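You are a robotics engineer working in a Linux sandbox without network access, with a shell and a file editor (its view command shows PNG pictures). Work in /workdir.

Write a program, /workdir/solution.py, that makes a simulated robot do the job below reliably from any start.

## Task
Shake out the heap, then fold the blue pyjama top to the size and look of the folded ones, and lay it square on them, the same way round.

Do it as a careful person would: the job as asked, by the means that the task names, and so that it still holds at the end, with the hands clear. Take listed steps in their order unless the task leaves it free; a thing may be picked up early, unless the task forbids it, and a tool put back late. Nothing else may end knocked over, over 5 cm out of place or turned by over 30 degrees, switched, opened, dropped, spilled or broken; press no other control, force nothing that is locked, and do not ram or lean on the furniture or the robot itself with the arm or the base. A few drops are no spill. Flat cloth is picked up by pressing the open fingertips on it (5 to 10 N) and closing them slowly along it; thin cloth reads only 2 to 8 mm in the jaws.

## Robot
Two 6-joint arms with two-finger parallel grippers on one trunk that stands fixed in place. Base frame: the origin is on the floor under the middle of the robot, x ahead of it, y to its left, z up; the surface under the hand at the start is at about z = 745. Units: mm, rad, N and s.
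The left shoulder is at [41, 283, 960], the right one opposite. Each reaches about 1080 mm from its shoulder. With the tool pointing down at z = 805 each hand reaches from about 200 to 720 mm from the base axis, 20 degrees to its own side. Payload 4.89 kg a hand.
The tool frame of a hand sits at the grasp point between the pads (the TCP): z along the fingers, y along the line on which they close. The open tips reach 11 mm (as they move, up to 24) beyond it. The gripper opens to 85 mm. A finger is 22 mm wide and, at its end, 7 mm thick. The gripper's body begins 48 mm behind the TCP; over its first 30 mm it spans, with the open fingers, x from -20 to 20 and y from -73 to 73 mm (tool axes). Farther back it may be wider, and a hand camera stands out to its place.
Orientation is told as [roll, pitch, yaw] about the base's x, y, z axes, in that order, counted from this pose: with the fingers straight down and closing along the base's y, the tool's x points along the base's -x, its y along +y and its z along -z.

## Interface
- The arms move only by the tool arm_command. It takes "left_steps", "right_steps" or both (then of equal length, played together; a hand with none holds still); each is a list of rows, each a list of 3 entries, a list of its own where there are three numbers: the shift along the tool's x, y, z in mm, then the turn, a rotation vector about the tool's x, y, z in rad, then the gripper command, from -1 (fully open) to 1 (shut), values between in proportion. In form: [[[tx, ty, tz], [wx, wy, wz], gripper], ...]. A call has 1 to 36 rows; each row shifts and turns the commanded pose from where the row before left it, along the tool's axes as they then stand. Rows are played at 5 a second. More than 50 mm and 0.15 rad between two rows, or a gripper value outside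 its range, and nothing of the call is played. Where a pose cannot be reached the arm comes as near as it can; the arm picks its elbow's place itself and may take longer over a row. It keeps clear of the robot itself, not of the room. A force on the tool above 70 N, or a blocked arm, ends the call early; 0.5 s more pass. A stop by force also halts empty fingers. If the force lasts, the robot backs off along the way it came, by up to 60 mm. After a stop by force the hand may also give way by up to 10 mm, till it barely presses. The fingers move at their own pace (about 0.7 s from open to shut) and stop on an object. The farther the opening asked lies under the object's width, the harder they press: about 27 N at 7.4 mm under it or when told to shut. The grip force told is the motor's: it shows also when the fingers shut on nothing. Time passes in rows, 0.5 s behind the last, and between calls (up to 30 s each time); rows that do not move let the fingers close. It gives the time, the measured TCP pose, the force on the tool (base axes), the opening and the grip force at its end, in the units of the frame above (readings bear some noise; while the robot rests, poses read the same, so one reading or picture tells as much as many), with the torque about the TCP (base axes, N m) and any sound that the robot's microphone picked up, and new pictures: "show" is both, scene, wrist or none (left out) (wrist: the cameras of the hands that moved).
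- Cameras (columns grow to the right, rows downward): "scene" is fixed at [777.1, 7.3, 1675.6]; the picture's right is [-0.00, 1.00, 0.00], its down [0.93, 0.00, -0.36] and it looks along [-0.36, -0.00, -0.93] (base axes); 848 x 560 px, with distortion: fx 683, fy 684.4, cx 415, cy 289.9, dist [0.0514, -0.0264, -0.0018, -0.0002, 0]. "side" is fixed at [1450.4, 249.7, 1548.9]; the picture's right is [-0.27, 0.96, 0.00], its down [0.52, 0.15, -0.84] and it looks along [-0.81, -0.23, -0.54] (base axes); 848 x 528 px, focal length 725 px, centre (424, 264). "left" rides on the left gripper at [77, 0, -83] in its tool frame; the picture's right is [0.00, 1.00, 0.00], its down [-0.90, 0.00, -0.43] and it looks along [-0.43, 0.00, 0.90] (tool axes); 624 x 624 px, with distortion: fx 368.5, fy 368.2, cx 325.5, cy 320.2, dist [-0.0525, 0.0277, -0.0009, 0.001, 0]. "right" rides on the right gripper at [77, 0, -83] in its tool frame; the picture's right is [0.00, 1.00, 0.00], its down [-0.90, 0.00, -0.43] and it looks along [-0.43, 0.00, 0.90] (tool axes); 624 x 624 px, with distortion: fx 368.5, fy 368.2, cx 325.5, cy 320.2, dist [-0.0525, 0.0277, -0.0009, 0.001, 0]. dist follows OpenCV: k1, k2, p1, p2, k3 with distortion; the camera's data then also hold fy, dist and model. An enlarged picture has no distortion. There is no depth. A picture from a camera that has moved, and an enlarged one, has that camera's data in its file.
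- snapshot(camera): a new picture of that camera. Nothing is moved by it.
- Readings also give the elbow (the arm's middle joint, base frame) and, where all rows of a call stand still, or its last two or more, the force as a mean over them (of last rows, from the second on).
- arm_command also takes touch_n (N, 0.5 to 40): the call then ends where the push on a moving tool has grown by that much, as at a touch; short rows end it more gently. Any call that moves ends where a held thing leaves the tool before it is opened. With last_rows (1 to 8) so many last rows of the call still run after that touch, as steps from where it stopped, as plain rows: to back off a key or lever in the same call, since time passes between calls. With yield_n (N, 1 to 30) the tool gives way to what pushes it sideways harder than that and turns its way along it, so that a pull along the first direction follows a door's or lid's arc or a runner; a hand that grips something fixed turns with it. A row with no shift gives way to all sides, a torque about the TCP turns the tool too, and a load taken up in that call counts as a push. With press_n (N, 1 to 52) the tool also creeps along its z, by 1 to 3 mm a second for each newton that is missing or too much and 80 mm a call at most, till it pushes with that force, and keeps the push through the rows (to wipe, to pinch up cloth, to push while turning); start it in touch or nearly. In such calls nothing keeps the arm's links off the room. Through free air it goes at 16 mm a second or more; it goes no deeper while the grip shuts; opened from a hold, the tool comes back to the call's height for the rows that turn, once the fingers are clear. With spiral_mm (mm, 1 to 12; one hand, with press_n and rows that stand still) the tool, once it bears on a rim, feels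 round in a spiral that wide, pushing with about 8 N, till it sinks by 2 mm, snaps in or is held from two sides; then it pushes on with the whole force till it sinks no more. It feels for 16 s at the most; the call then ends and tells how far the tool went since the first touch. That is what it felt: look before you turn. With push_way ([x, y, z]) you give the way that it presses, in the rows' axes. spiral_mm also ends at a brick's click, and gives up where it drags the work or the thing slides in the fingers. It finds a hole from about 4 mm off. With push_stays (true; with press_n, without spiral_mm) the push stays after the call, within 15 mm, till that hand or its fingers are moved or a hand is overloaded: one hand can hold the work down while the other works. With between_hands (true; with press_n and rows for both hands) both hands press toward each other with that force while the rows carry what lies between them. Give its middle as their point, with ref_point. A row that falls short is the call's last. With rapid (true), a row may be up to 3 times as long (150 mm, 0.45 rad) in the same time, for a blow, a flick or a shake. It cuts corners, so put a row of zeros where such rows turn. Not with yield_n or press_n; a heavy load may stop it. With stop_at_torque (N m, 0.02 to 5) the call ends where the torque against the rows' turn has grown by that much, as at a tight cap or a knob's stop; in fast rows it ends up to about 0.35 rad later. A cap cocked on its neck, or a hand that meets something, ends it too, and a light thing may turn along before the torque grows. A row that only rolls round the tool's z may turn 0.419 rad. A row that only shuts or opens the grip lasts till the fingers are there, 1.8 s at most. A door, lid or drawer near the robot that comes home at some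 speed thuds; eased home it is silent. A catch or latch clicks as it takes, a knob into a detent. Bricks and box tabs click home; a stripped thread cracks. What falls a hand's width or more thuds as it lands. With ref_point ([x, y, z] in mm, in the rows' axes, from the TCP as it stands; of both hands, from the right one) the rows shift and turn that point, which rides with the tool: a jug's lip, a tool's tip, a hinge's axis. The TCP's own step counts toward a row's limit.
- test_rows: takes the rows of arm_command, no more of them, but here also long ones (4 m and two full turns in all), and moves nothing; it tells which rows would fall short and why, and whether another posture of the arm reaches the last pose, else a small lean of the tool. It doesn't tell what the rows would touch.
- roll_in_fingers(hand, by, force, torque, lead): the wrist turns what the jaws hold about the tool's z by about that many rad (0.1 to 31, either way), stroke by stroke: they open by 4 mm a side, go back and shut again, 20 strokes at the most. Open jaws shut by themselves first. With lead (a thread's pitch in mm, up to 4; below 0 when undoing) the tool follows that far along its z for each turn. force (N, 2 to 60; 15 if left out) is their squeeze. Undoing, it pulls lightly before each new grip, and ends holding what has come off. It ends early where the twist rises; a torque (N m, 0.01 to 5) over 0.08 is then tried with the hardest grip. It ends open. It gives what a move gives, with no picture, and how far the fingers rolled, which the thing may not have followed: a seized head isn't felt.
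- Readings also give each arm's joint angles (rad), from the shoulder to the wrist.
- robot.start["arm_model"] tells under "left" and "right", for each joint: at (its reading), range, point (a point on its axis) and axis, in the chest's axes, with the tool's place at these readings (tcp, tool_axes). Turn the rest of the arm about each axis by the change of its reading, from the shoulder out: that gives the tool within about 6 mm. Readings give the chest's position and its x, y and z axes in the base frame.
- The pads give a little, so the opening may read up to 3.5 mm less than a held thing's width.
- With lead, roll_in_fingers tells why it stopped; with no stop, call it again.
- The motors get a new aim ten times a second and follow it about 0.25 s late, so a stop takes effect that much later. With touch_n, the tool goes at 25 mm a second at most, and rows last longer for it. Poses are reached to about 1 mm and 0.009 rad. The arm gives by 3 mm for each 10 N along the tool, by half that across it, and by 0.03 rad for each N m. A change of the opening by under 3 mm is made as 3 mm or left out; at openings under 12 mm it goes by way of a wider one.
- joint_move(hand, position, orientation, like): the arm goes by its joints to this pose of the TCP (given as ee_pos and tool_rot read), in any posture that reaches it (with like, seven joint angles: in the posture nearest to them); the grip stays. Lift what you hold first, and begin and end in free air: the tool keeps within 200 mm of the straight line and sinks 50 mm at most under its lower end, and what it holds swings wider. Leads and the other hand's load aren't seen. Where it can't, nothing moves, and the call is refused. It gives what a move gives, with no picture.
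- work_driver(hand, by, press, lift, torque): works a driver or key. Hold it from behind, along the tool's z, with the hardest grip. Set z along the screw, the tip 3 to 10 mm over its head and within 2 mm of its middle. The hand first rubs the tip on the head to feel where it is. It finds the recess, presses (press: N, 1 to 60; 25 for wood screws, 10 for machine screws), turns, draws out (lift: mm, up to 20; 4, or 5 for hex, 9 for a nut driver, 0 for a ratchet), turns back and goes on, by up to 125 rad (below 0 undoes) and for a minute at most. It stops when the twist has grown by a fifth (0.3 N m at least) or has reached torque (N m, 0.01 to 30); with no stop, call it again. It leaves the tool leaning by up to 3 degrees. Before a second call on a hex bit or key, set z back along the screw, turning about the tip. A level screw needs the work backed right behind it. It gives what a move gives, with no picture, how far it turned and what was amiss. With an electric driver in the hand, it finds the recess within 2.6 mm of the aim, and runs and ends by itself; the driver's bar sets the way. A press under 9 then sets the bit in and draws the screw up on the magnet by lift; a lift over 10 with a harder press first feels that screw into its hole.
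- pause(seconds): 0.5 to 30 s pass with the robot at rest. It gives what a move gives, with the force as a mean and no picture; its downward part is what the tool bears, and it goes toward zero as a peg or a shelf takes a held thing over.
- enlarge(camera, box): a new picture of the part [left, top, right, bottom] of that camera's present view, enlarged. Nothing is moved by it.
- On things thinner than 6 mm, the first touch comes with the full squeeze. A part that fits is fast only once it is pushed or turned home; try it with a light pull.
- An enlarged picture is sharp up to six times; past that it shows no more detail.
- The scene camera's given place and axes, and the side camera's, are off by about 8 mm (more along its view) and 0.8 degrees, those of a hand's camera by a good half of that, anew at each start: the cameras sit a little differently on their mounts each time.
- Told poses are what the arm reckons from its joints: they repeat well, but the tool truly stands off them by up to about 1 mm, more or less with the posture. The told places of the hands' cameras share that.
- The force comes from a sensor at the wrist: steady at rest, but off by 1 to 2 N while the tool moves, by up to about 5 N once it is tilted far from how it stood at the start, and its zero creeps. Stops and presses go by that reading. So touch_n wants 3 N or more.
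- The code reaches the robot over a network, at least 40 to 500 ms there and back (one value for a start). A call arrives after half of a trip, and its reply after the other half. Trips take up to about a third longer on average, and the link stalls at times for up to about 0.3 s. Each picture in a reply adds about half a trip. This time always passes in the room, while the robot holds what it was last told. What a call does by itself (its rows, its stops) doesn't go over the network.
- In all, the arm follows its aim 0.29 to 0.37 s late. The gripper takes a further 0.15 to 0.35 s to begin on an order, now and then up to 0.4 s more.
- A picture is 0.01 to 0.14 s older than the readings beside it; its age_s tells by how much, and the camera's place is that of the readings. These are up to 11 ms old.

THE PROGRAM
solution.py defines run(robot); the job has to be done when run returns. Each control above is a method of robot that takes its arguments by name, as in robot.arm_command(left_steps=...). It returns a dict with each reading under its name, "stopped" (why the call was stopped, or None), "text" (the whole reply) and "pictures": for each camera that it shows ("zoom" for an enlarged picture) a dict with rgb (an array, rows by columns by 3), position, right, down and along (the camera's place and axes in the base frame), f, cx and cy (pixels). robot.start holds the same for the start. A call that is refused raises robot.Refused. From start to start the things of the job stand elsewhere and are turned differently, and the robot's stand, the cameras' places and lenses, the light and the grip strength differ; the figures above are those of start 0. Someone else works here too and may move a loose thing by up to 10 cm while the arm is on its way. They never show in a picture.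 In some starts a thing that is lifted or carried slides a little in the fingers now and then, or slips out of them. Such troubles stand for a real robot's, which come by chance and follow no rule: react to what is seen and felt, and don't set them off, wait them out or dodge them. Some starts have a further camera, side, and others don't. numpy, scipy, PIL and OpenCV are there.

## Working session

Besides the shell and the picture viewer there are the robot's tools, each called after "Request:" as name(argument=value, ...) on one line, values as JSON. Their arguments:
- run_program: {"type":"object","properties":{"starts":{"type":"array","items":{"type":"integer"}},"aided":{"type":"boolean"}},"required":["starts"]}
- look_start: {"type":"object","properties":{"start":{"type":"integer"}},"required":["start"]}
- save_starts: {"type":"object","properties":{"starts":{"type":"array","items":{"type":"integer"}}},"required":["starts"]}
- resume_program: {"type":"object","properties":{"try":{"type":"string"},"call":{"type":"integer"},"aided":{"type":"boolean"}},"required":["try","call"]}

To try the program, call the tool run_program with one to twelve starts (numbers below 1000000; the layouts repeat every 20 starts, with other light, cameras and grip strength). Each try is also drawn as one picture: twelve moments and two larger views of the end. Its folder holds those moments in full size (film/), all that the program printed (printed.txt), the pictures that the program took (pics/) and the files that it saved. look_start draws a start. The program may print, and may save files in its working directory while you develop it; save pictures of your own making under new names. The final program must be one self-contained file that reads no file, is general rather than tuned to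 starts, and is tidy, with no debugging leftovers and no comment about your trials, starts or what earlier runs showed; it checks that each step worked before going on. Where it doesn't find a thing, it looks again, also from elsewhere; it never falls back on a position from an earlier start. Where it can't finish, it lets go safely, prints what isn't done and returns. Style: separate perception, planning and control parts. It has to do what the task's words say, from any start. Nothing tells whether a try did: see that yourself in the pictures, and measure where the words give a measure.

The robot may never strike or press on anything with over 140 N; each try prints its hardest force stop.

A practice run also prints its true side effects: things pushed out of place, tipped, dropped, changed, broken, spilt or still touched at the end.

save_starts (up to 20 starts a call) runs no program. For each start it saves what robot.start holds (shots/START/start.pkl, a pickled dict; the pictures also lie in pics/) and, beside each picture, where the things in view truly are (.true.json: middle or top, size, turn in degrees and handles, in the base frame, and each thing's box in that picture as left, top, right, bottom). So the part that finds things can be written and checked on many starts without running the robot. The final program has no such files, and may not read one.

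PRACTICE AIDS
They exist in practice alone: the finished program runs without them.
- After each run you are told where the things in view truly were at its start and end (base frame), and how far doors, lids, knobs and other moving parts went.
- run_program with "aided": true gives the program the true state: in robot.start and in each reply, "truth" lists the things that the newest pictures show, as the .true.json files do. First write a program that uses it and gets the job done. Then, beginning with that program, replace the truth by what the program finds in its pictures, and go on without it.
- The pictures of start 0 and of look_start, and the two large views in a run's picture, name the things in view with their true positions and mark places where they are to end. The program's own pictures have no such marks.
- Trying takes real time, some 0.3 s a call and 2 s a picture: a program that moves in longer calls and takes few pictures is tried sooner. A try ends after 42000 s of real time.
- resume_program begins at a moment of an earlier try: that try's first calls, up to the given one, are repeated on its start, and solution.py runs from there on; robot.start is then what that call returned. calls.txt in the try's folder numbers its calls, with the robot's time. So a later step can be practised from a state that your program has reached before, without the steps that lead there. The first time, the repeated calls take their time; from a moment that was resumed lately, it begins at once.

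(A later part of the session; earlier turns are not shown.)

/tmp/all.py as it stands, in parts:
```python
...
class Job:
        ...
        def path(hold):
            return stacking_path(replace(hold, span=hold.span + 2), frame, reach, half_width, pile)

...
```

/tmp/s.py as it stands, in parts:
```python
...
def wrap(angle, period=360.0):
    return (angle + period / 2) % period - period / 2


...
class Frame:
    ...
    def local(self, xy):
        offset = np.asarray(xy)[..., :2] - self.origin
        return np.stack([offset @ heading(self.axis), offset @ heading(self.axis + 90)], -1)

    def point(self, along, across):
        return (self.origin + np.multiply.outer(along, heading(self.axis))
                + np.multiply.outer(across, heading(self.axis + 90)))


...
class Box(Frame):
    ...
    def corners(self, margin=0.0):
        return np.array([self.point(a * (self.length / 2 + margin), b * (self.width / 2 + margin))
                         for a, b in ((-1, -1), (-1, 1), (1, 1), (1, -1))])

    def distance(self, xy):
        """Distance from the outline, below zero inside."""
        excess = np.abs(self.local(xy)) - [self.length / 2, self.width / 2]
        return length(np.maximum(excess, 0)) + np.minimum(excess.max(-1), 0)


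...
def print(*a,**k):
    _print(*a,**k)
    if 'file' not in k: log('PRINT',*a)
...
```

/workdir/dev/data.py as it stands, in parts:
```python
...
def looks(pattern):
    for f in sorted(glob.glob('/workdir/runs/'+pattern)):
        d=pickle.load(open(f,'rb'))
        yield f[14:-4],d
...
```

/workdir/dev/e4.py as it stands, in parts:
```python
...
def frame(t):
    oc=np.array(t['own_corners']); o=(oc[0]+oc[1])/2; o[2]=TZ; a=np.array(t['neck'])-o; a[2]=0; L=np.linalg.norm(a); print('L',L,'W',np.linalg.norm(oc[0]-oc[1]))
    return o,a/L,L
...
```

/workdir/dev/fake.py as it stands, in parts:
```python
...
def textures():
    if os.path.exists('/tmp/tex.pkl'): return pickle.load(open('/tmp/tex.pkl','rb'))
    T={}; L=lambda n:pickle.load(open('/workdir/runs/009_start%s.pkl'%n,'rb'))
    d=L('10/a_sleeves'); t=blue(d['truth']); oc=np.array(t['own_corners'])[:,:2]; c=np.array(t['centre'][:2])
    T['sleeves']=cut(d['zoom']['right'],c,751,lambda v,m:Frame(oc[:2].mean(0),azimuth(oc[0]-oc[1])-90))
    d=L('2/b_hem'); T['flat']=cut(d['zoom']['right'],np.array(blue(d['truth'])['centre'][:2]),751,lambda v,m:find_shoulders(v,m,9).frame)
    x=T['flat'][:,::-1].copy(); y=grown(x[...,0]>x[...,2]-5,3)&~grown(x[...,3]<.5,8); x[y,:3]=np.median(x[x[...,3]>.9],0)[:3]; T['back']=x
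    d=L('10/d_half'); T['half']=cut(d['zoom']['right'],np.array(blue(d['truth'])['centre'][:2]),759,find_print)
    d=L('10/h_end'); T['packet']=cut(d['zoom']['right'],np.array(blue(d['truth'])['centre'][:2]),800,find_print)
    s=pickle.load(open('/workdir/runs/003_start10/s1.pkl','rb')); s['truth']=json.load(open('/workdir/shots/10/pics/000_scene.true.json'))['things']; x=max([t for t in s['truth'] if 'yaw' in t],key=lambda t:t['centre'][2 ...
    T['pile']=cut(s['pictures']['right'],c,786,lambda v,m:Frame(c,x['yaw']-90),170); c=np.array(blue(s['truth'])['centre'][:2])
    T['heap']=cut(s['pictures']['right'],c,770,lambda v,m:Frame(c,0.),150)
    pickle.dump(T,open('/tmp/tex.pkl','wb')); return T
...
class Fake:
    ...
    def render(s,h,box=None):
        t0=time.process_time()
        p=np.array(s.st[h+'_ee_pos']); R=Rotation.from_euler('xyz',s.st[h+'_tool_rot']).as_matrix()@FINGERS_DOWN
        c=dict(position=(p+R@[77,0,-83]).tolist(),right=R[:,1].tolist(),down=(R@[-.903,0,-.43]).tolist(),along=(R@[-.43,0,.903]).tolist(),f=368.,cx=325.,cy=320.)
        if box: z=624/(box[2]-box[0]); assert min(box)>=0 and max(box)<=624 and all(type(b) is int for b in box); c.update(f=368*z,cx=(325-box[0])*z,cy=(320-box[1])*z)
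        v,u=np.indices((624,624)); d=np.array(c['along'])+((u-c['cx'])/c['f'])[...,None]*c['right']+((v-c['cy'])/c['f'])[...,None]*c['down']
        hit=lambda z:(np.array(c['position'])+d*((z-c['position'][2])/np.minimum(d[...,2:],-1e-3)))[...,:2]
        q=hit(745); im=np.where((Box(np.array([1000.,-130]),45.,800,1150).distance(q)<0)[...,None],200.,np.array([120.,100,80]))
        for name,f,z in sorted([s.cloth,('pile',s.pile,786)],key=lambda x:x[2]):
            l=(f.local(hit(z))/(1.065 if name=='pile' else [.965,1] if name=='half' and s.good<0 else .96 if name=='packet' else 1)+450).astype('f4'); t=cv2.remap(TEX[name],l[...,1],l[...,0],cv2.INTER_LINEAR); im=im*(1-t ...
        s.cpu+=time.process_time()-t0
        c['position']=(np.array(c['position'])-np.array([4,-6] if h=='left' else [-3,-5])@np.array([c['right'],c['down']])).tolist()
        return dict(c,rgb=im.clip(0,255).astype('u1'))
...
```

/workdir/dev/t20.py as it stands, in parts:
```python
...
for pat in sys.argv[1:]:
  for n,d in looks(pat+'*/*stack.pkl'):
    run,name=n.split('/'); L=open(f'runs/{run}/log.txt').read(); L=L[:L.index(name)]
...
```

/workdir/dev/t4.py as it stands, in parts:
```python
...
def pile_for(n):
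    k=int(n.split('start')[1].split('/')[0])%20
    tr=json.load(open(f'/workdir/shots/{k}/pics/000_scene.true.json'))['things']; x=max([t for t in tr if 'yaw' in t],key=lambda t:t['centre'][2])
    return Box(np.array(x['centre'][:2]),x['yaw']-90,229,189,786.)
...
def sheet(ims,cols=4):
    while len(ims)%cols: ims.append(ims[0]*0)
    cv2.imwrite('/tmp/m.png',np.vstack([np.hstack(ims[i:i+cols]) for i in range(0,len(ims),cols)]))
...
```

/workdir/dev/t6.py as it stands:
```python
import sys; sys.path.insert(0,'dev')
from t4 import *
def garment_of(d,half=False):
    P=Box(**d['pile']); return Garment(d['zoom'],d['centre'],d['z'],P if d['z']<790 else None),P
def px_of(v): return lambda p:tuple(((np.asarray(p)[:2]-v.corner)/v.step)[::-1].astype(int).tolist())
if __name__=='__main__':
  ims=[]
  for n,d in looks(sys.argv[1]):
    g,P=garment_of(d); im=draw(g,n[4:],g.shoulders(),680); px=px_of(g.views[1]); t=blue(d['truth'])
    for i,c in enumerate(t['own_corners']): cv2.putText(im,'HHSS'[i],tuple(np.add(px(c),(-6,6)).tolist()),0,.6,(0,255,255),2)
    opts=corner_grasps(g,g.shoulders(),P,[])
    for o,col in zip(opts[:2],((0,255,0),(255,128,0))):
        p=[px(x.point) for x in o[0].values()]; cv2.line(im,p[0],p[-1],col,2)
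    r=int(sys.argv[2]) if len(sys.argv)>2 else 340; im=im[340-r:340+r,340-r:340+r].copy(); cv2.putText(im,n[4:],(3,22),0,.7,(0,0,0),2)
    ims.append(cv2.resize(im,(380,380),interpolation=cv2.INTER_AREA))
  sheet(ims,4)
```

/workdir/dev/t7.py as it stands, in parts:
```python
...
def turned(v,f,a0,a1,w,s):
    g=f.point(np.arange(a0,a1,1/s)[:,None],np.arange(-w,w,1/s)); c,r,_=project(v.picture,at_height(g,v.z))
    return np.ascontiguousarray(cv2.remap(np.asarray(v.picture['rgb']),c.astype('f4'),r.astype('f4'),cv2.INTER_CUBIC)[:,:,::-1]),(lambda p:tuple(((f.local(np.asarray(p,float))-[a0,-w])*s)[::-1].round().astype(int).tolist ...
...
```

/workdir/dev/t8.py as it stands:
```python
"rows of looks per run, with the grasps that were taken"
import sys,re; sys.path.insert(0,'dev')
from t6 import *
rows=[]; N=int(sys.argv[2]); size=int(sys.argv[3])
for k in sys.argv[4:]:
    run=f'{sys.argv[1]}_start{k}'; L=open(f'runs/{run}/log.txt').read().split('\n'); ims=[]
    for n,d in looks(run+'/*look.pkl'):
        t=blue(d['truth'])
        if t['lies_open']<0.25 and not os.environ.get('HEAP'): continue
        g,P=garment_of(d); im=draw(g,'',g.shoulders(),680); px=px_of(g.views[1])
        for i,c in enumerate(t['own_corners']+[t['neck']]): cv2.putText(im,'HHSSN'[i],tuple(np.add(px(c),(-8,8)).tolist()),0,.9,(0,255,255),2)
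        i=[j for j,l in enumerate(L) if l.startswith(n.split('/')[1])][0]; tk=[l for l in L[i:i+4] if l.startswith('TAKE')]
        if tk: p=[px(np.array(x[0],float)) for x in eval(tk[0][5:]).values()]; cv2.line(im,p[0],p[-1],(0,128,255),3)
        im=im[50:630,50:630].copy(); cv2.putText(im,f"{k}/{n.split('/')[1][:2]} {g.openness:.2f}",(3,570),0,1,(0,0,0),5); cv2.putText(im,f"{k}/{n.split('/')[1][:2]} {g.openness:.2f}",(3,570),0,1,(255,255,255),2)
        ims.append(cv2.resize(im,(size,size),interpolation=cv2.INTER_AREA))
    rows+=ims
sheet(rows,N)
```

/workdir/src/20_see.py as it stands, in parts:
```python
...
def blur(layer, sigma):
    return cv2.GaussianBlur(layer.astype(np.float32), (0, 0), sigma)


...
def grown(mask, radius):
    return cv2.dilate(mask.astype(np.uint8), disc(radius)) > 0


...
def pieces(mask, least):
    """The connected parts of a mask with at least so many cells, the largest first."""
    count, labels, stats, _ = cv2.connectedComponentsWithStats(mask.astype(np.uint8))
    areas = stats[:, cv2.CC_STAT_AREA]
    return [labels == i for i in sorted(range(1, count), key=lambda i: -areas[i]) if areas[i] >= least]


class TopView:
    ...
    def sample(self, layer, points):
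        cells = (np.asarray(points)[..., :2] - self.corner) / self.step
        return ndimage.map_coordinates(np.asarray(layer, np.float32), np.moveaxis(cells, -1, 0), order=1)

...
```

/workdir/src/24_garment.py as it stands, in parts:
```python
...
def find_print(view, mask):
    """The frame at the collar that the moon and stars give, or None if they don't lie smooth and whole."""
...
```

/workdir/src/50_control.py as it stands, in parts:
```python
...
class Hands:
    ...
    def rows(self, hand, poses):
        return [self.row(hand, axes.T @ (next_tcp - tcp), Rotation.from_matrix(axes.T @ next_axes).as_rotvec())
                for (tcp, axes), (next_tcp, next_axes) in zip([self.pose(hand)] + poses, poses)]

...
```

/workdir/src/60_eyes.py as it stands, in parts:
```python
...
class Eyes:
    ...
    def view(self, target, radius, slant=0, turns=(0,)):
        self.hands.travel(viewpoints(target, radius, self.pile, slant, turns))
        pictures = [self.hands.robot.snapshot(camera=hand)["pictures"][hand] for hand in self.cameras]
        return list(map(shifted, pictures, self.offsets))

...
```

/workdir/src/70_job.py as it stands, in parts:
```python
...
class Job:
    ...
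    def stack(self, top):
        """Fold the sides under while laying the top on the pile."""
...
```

```bash
cd /workdir; cat > dev/t22.py <<'E'
import sys,re; sys.path.insert(0,'dev')
from t7 import *
run0,cam,vs=sys.argv[1:4]; rows=[]
for v in vs:
  for k in sys.argv[4:]:
    L=[(n,d) for n,d in looks(f'{run0}_start{k}/*cycle.pkl') if d['v']==v]
    n,d=L[0]; T=pile_for(n); p=d['pictures'][cam]; p={**p,'position':np.array(p['position'])}
    class V: picture=p; z=812.
    im,px=turned(V,T,-135,150,115,.9); cv2.polylines(im,[np.array([px(c) for c in T.corners()])],True,(0,0,255),1); cv2.putText(im,f"{k} {v}{d['i']}",(3,16),0,.55,(0,0,255),2); rows.append(im)
sheet(rows,len(sys.argv[4:]))
E
python3 dev/t22.py 026 right ADBE 280 282 284 287 290 292 293 294 && echo ok; grep "PRINT\|TROUBLE\|_look\|_half\|STEP" runs/026_start{286,296}/log.txt | cut -c14-170
```

```text
ok
t286/log.txt:03_look open 0.18 shoulders None print None neck None
t286/log.txt:STEP spread [None, 278.0, 460.0]
t286/log.txt:04_look open 0.66 shoulders None print ([1209, 165], -173) neck 0.01
t286/log.txt:STEP spread [385.0, 230.0, 320.0]
t286/log.txt:05_look open 0.79 shoulders None print None neck None
t286/log.txt:STEP spread [None, 278.0, 460.0]
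t286/log.txt:06_look open 0.68 shoulders None print ([1066, -79], -151) neck 0.23
t286/log.txt:STEP spread [385.0, 230.0, 320.0]
t296/log.txt:03_look open 0.19 shoulders None print None neck None
t296/log.txt:STEP spread [None, 278.0, 460.0]
t296/log.txt:04_look open 0.67 shoulders None print ([1092, 57], 148) neck 0.0
t296/log.txt:STEP spread [385.0, 230.0, 320.0]
t296/log.txt:05_look open 0.83 shoulders ([700, 178], -9, np.False_, np.float64(6.7)) print None neck None
t296/log.txt:STEP spread [None, 278.0, 460.0]
t296/log.txt:06_look open 0.73 shoulders None print ([951, 3], 115) neck 0.84
t296/log.txt:STEP spread [385.0, 230.0, 320.0]
t296/log.txt:07_look open 0.66 shoulders None print None neck None
t296/log.txt:STEP spread [None, 278.0, 460.0]
```

View /tmp/m.png

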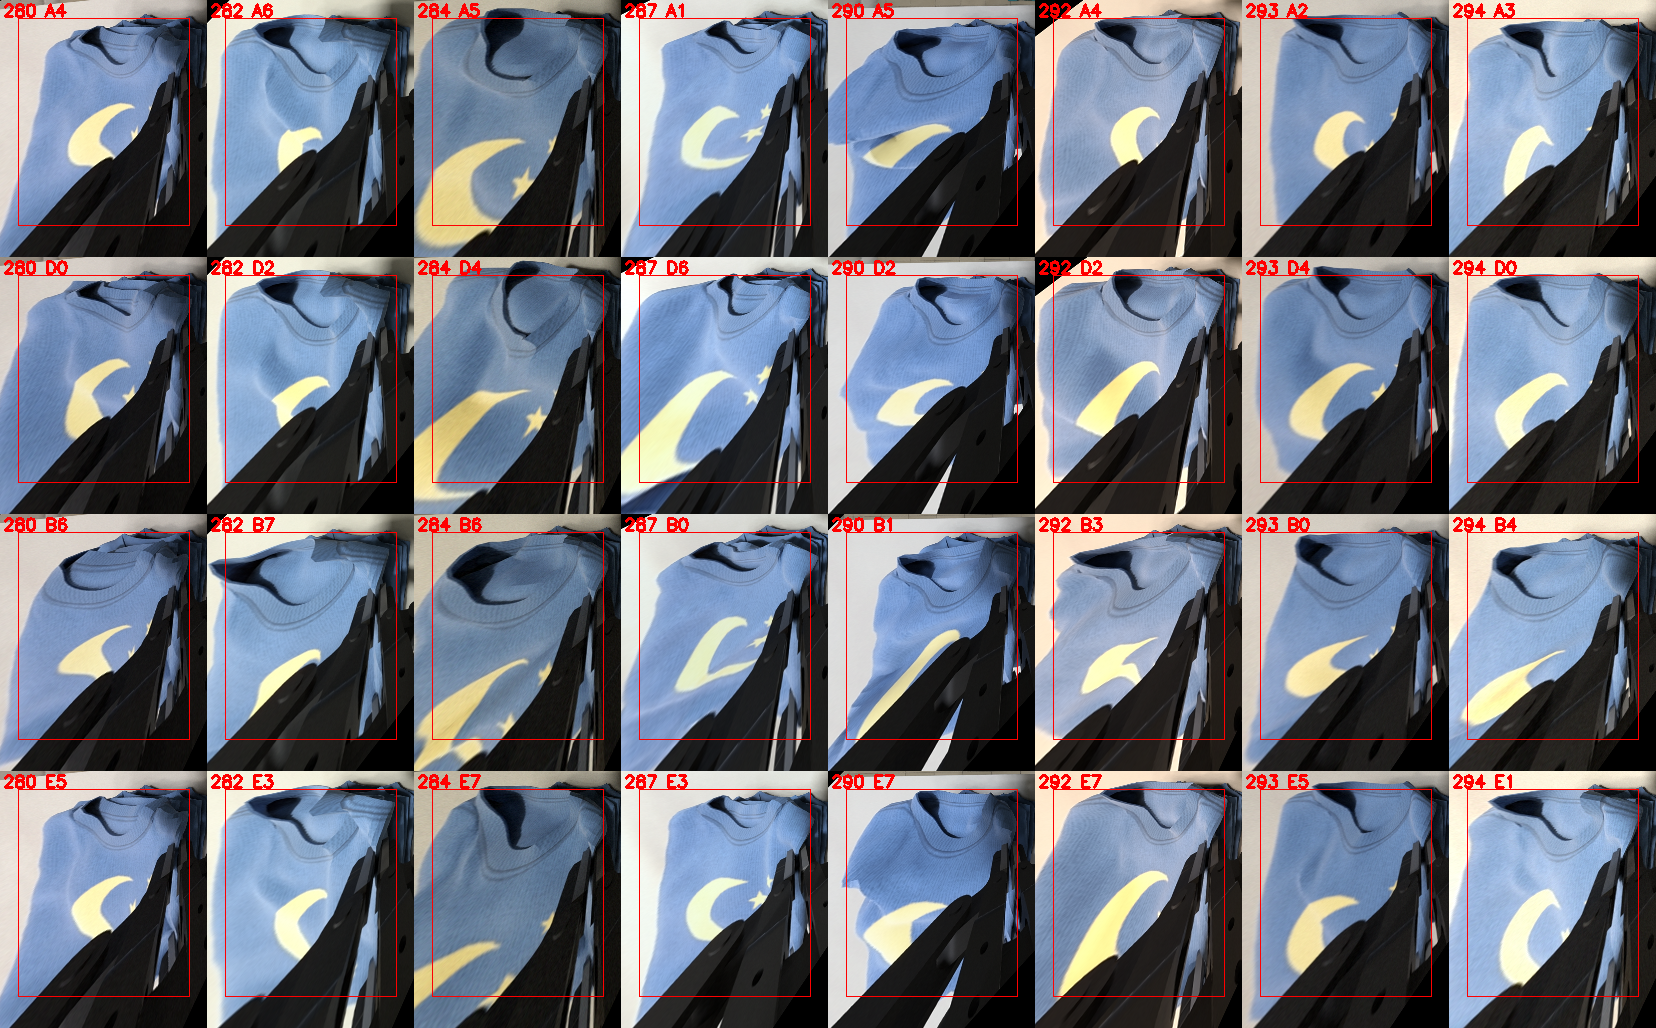

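```bash
cd /workdir; python3 dev/t22.py 026 scene ADCE 280 282 284 287 290 292 293 294 && echo ok
```

```text
ok
```

View /tmp/m.png

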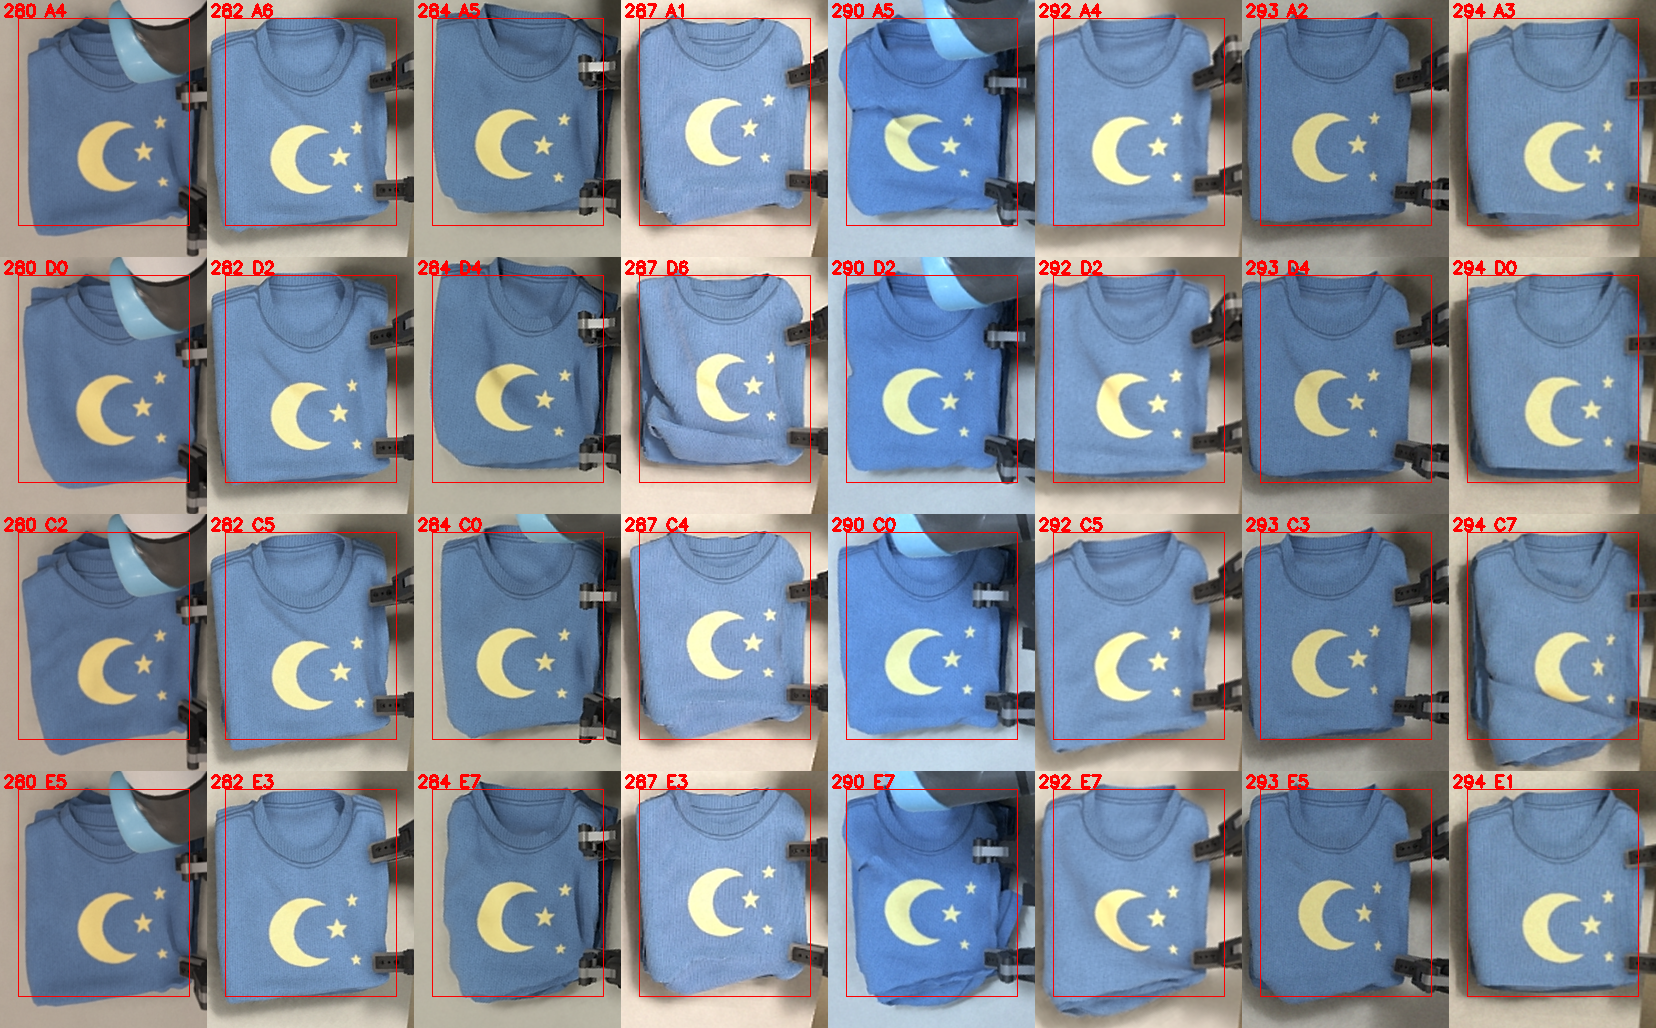

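```bash
cd /workdir; grep -A1 "05_look" runs/026_start296/log.txt | cut -c1-200; grep "TAKE\|survey" runs/026_start296/log.txt | cut -c1-200; python3 dev/t12.py '026_start286/*look.pkl' '026_start296/*look.pkl'; python3 dev/t8.py 026 4 400 286 296 && echo ok
```

```text
05_look open 0.83 shoulders ([700, 178], -9, np.False_, np.float64(6.7)) print None neck None
   truth {"centre": [866.0, 155.0, 751.0], "corners": [[1025.0, -27.0, 761.0], [1089.0, 271.0, 754.0], [804.0, 402.0, 756.0], [708.0, 5.0, 779.0]], "top_z": 789.0, "own_corners": [[1068.0, 264.0, 758.
01_survey table ([992, -122], np.float64(45.0), 786, 1050, 745) pile ([608, -49], np.float64(35.3), 216, 178, 780) heap [776, -245] offsets [[-1.1, 4.6], [-0.7, -1.6]]
TAKE {'left': ([787, -144], 72, -18, [4, -1]), 'right': ([751, -345], -119, -14, [0, 0])}
TAKE {'left': ([892, 404], 91, 1, [0, 0]), 'right': ([692, 214], 178, 88, [0, 0])}
TAKE {'left': ([802, 381], 94, 4, [0, 0]), 'right': ([675, 133], -177, 93, [0, 0])}
TAKE {'left': ([932, 399], 64, -26, [0, 0]), 'right': ([728, 297], 171, 81, [3, 20])}
TAKE {'left': ([924, 383], 63, -27, [0, 0]), 'right': ([695, 206], 169, 79, [0, 0])}
start286/04_look       open 0.66  | - | -
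start286/05_look       open 0.79  | 11.9 (7.6 s 0.70 0.52 c 0.92 ch 1.00) neck [-37  -9] | 18.4 (7.9 s 0.15 0.35 c 0.24 ch 1.00) neck [-27 -53]
start286/06_look       open 0.68  | 11.2 (6.0 s 0.41 0.57 c 0.98 ch 1.00) neck [311 -82] | 11.0 (5.9 s 0.37 0.61 c 1.00 ch 1.00) neck [313 -78]
start296/04_look       open 0.67  | - | -
start296/05_look       open 0.83  | 6.9 (6.5 s 1.00 0.93 c 1.00 ch 1.00) neck [-27 -10] | 6.7 (6.6 s 1.00 0.99 c 1.00 ch 1.00) neck [-34  -6]
start296/06_look       open 0.73  | 9.0 (4.1 s 0.84 0.26 c 1.00 ch 0.99) neck [360 -48] | 8.9 (4.6 s 0.91 0.22 c 1.00 ch 1.00) neck [353 -44]
start296/07_look       open 0.66  | 17.5 (7.9 s 0.32 0.24 c 0.40 ch 1.00) neck [-18 -32] | 18.4 (8.0 s 0.68 0.03 c 0.44 ch 0.96) neck [  -3 -114]
ok
```

View /tmp/m.png

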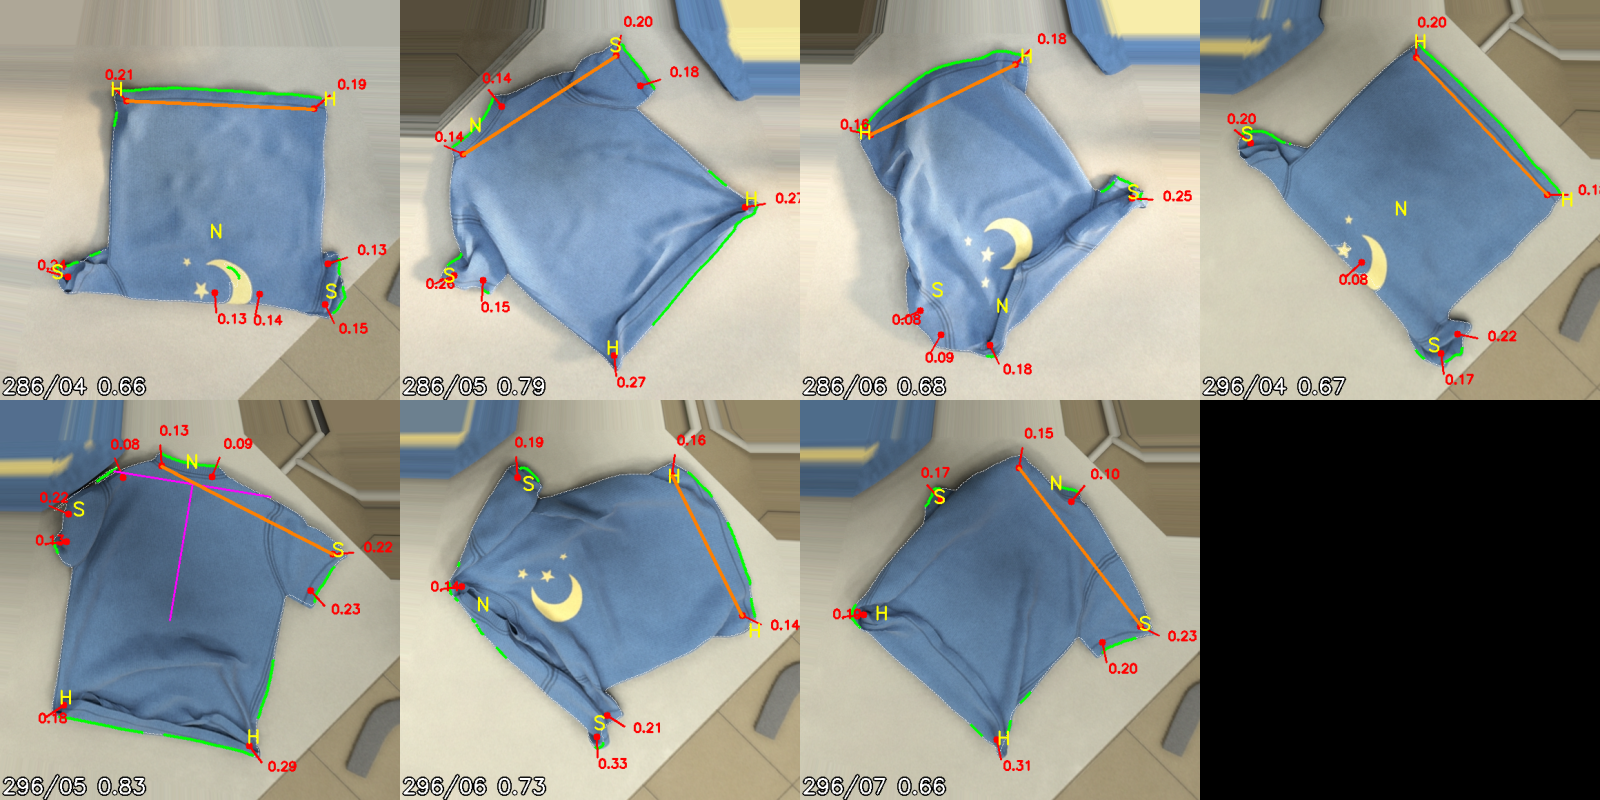

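```bash
cd /workdir; cat > dev/t23.py <<'E'
"pleat measures on stacks"
import sys,re; sys.path.insert(0,'dev')
from t7 import *
def pleat(view,mask,frame):
    plain=~grown(~view.blue,6)
    fine,coarse=(blur(view.shade*plain,s)/np.maximum(blur(plain,s),1e-3) for s in(1.5,5.))
    e=blur(((fine-coarse)*plain)**2,10.)
    pts=frame.point(np.arange(95.,260,2)[:,None],np.arange(-90,91.,2)); w=view.sample(plain&mask,pts)>.9
    inner=view.sample(~grown(~mask,14),pts)>.9
    v=np.sqrt(view.sample(e,pts)); return v[w&inner].max()
R=[]
for pat in sys.argv[1:]:
  for n,d in looks(pat+'*/*stack.pkl'):
    g,P=garment_of(d); fr=g.front
    if not fr: print(n,'no front'); continue
    p=[pleat(v,m,find_print(v,m) or fr.frame) for v,m in zip(g.views,g.masks)]
    wc=replace(P,origin=P.point(-3.,0.),length=P.length+6); a,c=P.local(fr.outline).T
    R.append((min(p),n[:3]+n[9:12],p,fr.wrinkles,fr.neckline,wc.distance(fr.outline).max(),a.min(),a.max(),c.min(),c.max(),wrap(fr.frame.axis-P.axis),P.length,P.width))
for r in sorted(R,key=lambda r:-r[0]): print(r[1],'pleat %.3f %.3f'%tuple(r[2]),'wr %.3f neck %.2f out %.0f along %.0f %.0f across %.0f %.0f turn %.1f pile %.0f %.0f'%r[3:])
E
python3 dev/t23.py 015 016 023
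```

```text
023268 pleat 0.083 0.075 wr 0.017 neck 0.96 out 8 along -103 104 across -98 93 turn 0.3 pile 216 178
023266 pleat 0.053 0.058 wr 0.009 neck 1.00 out 15 along -117 124 across -91 91 turn -0.0 pile 217 179
023262 pleat 0.043 0.073 wr 0.014 neck 1.00 out 5 along -111 113 across -83 92 turn 3.4 pile 216 182
015200 pleat 0.053 0.034 wr 0.009 neck 0.99 out 3 along -101 107 across -90 92 turn 1.2 pile 214 176
015209 pleat 0.032 0.034 wr 0.015 neck 0.92 out 11 along -110 118 across -89 98 turn -1.4 pile 214 184
023271 pleat 0.033 0.030 wr 0.012 neck 1.00 out 8 along -117 115 across -87 93 turn -0.7 pile 214 180
023260 pleat 0.026 0.025 wr 0.009 neck 1.00 out 13 along -108 109 across -102 96 turn -0.4 pile 216 179
016230 pleat 0.024 0.023 wr 0.009 neck 1.00 out 5 along -114 112 across -92 92 turn -0.5 pile 216 179
016241 pleat 0.022 0.021 wr 0.008 neck 1.00 out 5 along -119 107 across -90 92 turn -1.9 pile 216 180
015203 pleat 0.070 0.019 wr 0.010 neck 1.00 out 15 along -113 104 across -101 106 turn -3.5 pile 216 183
015218 pleat 0.077 0.018 wr 0.009 neck 1.00 out 3 along -113 107 across -87 92 turn -0.4 pile 212 179
015205 pleat 0.018 0.040 wr 0.008 neck 1.00 out 7 along -112 109 across -91 98 turn -2.8 pile 216 182
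016236 pleat 0.132 0.017 wr 0.011 neck 1.00 out 8 along -123 99 across -93 91 turn -0.2 pile 218 180
015215 pleat 0.024 0.017 wr 0.009 neck 0.95 out 14 along -117 120 across -88 96 turn -0.2 pile 213 180
023269 pleat 0.052 0.017 wr 0.011 neck 0.80 out 10 along -113 120 across -84 94 turn -0.4 pile 218 182
016226 pleat 0.017 0.060 wr 0.010 neck 0.75 out 15 along -122 125 across -86 99 turn -2.2 pile 221 184
016233 pleat 0.040 0.016 wr 0.010 neck 1.00 out 25 along -107 133 across -95 94 turn 1.7 pile 214 180
015210 pleat 0.094 0.015 wr 0.008 neck 1.00 out 12 along -127 101 across -93 96 turn -1.5 pile 218 182
016244 pleat 0.046 0.015 wr 0.009 neck 1.00 out 11 along -119 114 across -90 102 turn 0.0 pile 216 181
016222 pleat 0.043 0.015 wr 0.008 neck 1.00 out 5 along -114 110 across -93 87 turn 0.5 pile 213 175
016242 pleat 0.020 0.015 wr 0.008 neck 0.96 out 13 along -104 109 across -103 102 turn -2.2 pile 216 180
016234 pleat 0.056 0.014 wr 0.010 neck 1.00 out 20 along -112 113 across -109 91 turn -0.2 pile 215 179
016224 pleat 0.053 0.014 wr 0.008 neck 1.00 out 6 along -120 107 across -92 95 turn 0.2 pile 216 179
015207 pleat 0.076 0.014 wr 0.008 neck 1.00 out 13 along -107 107 across -102 93 turn 2.0 pile 212 178
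023264 pleat 0.013 0.013 wr 0.008 neck 1.00 out 5 along -118 111 across -92 93 turn -1.4 pile 214 178
015202 pleat 0.020 0.012 wr 0.008 neck 1.00 out 10 along -119 118 across -89 96 turn -2.6 pile 216 182
015219 pleat 0.062 0.012 wr 0.009 neck 0.97 out 10 along -123 113 across -94 100 turn -1.5 pile 214 181
016221 pleat 0.020 0.012 wr 0.008 neck 1.00 out 8 along -123 103 across -91 90 turn 1.1 pile 218 178
015217 pleat 0.011 0.014 wr 0.008 neck 0.96 out 8 along -117 117 across -90 90 turn 0.5 pile 218 179
023270 pleat 0.010 0.012 wr 0.008 neck 0.95 out 9 along -111 117 across -98 91 turn -2.0 pile 216 180
015211 pleat 0.091 0.010 wr 0.008 neck 1.00 out 5 along -117 111 across -91 94 turn -2.5 pile 212 180
023263 pleat 0.010 0.011 wr 0.008 neck 1.00 out 5 along -118 103 across -91 96 turn 1.0 pile 214 182
023265 pleat 0.010 0.010 wr 0.008 neck 1.00 out 5 along -119 108 across -86 94 turn -0.3 pile 218 178
023267 pleat 0.059 0.010 wr 0.008 neck 1.00 out 10 along -108 104 across -100 94 turn -0.9 pile 216 181
```

```bash
cd /workdir; cat > /tmp/d.py <<'E'
import sys,re; sys.path.insert(0,'dev')
from t7 import *
ims=[]
for run in ('023_start268','023_start266','023_start262','023_start271','023_start260','016_start230'):
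  for n,d in looks(run+'/*stack.pkl'):
    g,P=garment_of(d); col=[]
    for v,m in zip(g.views,g.masks):
        f=find_print(v,m); im,px=turned(v,f,90,250,110,2.8); cv2.putText(im,run[9:],(3,20),0,.7,(0,0,255),2); col.append(im)
    ims.append(np.vstack([cv2.resize(c,(480,350),interpolation=cv2.INTER_AREA) for c in col]))
sheet(ims,3)
E
python3 /tmp/d.py && python3 -c "
import cv2; im=cv2.imread('/tmp/m.png'); cv2.imwrite('/tmp/m.png',cv2.resize(im,None,fx=.85,fy=.85,interpolation=cv2.INTER_AREA))"
```

```text
(no output)
```

View /tmp/m.png

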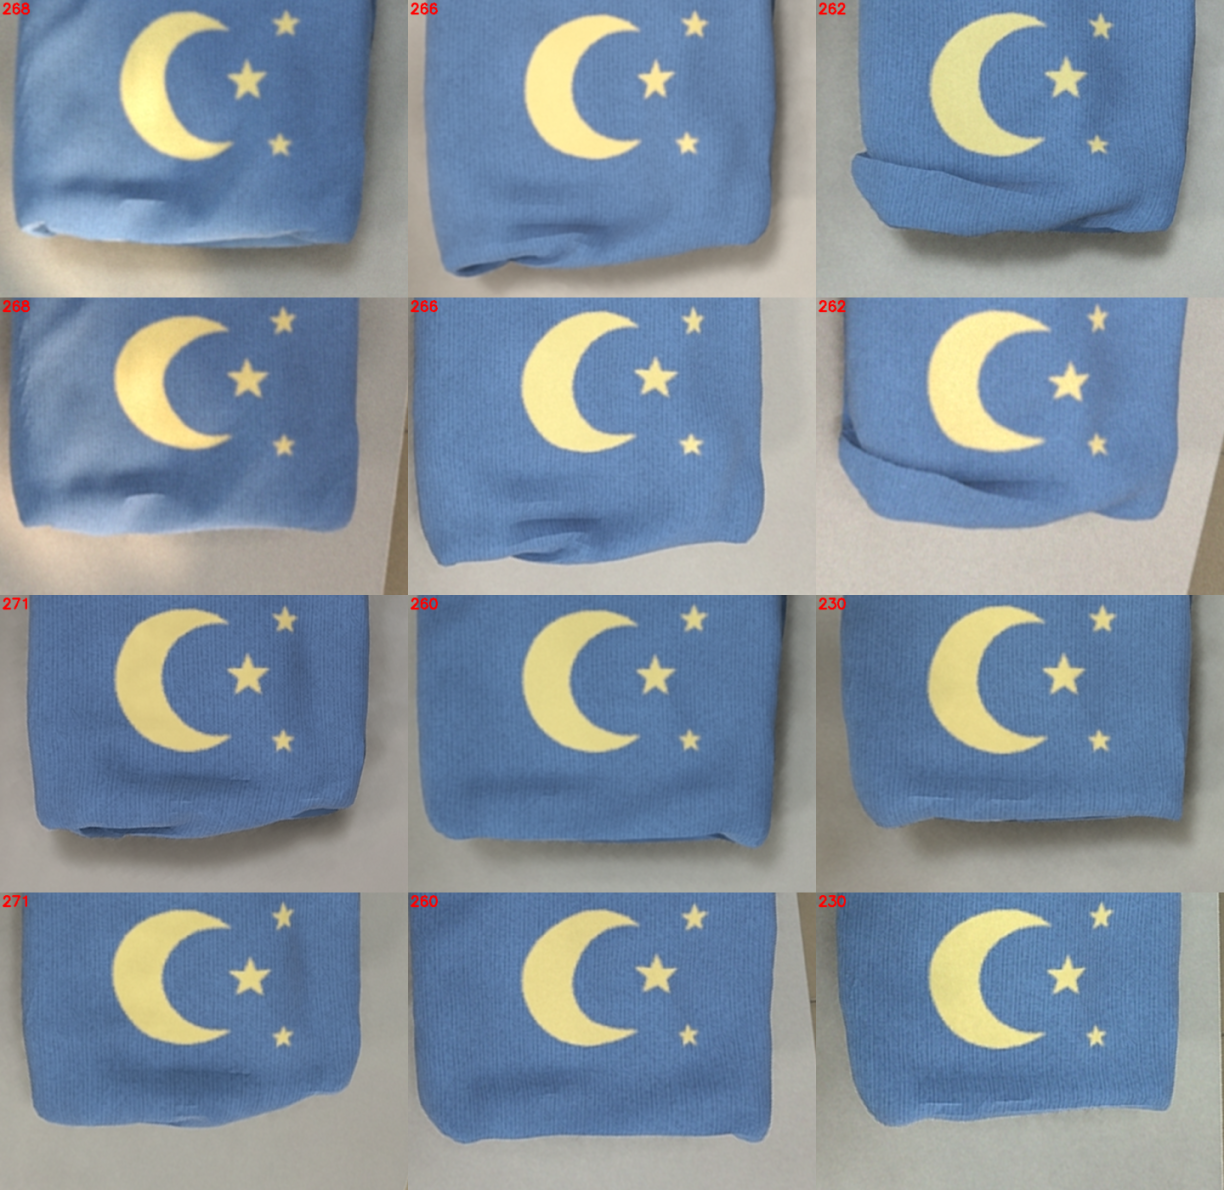

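```bash
cd /workdir; cat > dev/t23.py <<'E'
"pleat measures on stacks"
import sys,re; sys.path.insert(0,'dev')
from t7 import *
def crease(view,mask,frame,th):
    plain=~grown(~(view.blue&mask),5)
    fine,coarse=(blur(view.shade*plain,s)/np.maximum(blur(plain,s),1e-3) for s in(1.2,3.))
    along,across=np.moveaxis(frame.local(view.grid),-1,0)
    lines=pieces((coarse-fine>th)&plain&~grown(~mask,12)&(along>85)&(abs(across)<85),12)
    return sum(l for l in (max(cv2.minAreaRect(view.grid[x].astype('f4'))[1]) for x in lines) if l>15)
R=[]
for pat in sys.argv[1:]:
  for n,d in looks(pat+'*/*stack.pkl'):
    g,P=garment_of(d); fr=g.front
    if not fr: print(n,'no front'); continue
    p=[[round(crease(v,m,find_print(v,m) or fr.frame,th)) for v,m in zip(g.views,g.masks)] for th in(.015,.022,.03)]
    R.append((min(p[1])+.1*min(p[0]),n[:3]+n[9:12],p))
for r in sorted(R,key=lambda r:-r[0])[:24]: print(*r[1:])
E
python3 dev/t23.py 012 013 015 016 023 026
```

```text
026261 [[350, 356], [283, 291], [223, 229]]
026261 [[338, 322], [269, 258], [241, 243]]
026284 [[336, 259], [324, 253], [323, 243]]
026288 [[254, 289], [252, 316], [231, 311]]
026288 [[236, 291], [234, 285], [223, 253]]
026284 [[352, 229], [349, 228], [335, 223]]
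026294 [[252, 232], [245, 215], [366, 208]]
026294 [[281, 242], [269, 209], [232, 184]]
026282 [[329, 200], [308, 177], [307, 175]]
026282 [[291, 177], [289, 176], [284, 176]]
026287 [[230, 146], [228, 147], [223, 124]]
012136 [[148, 128], [147, 128], [132, 126]]
026287 [[209, 111], [171, 108], [169, 87]]
026280 [[177, 122], [174, 102], [167, 88]]
023262 [[116, 96], [100, 96], [76, 94]]
026293 [[227, 142], [186, 90], [131, 61]]
026280 [[177, 90], [166, 88], [166, 60]]
023268 [[99, 103], [94, 86], [92, 78]]
026290 [[235, 49], [233, 49], [248, 48]]
023271 [[74, 55], [49, 48], [42, 16]]
023266 [[75, 49], [50, 47], [48, 44]]
026290 [[240, 48], [239, 47], [259, 47]]
026293 [[187, 114], [120, 29], [99, 28]]
013176 [[47, 28], [25, 26], [0, 0]]
```

```bash
cd /workdir; ls; wc -l src/*.py; ls runs | tail -15
```

```text
__pycache__
dev
old
pics
runs
shots
solution.py
src
start0
   78 src/10_base.py
  113 src/20_see.py
  172 src/22_find.py
  244 src/24_garment.py
  196 src/30_motion.py
  317 src/40_plan.py
  189 src/50_control.py
   97 src/60_eyes.py
  219 src/70_job.py
 1625 total
023_start269
023_start270
023_start271
026_start261
026_start280
026_start282
026_start284
026_start286
026_start287
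026_start288
026_start290
026_start292
026_start293
026_start294
026_start296
```

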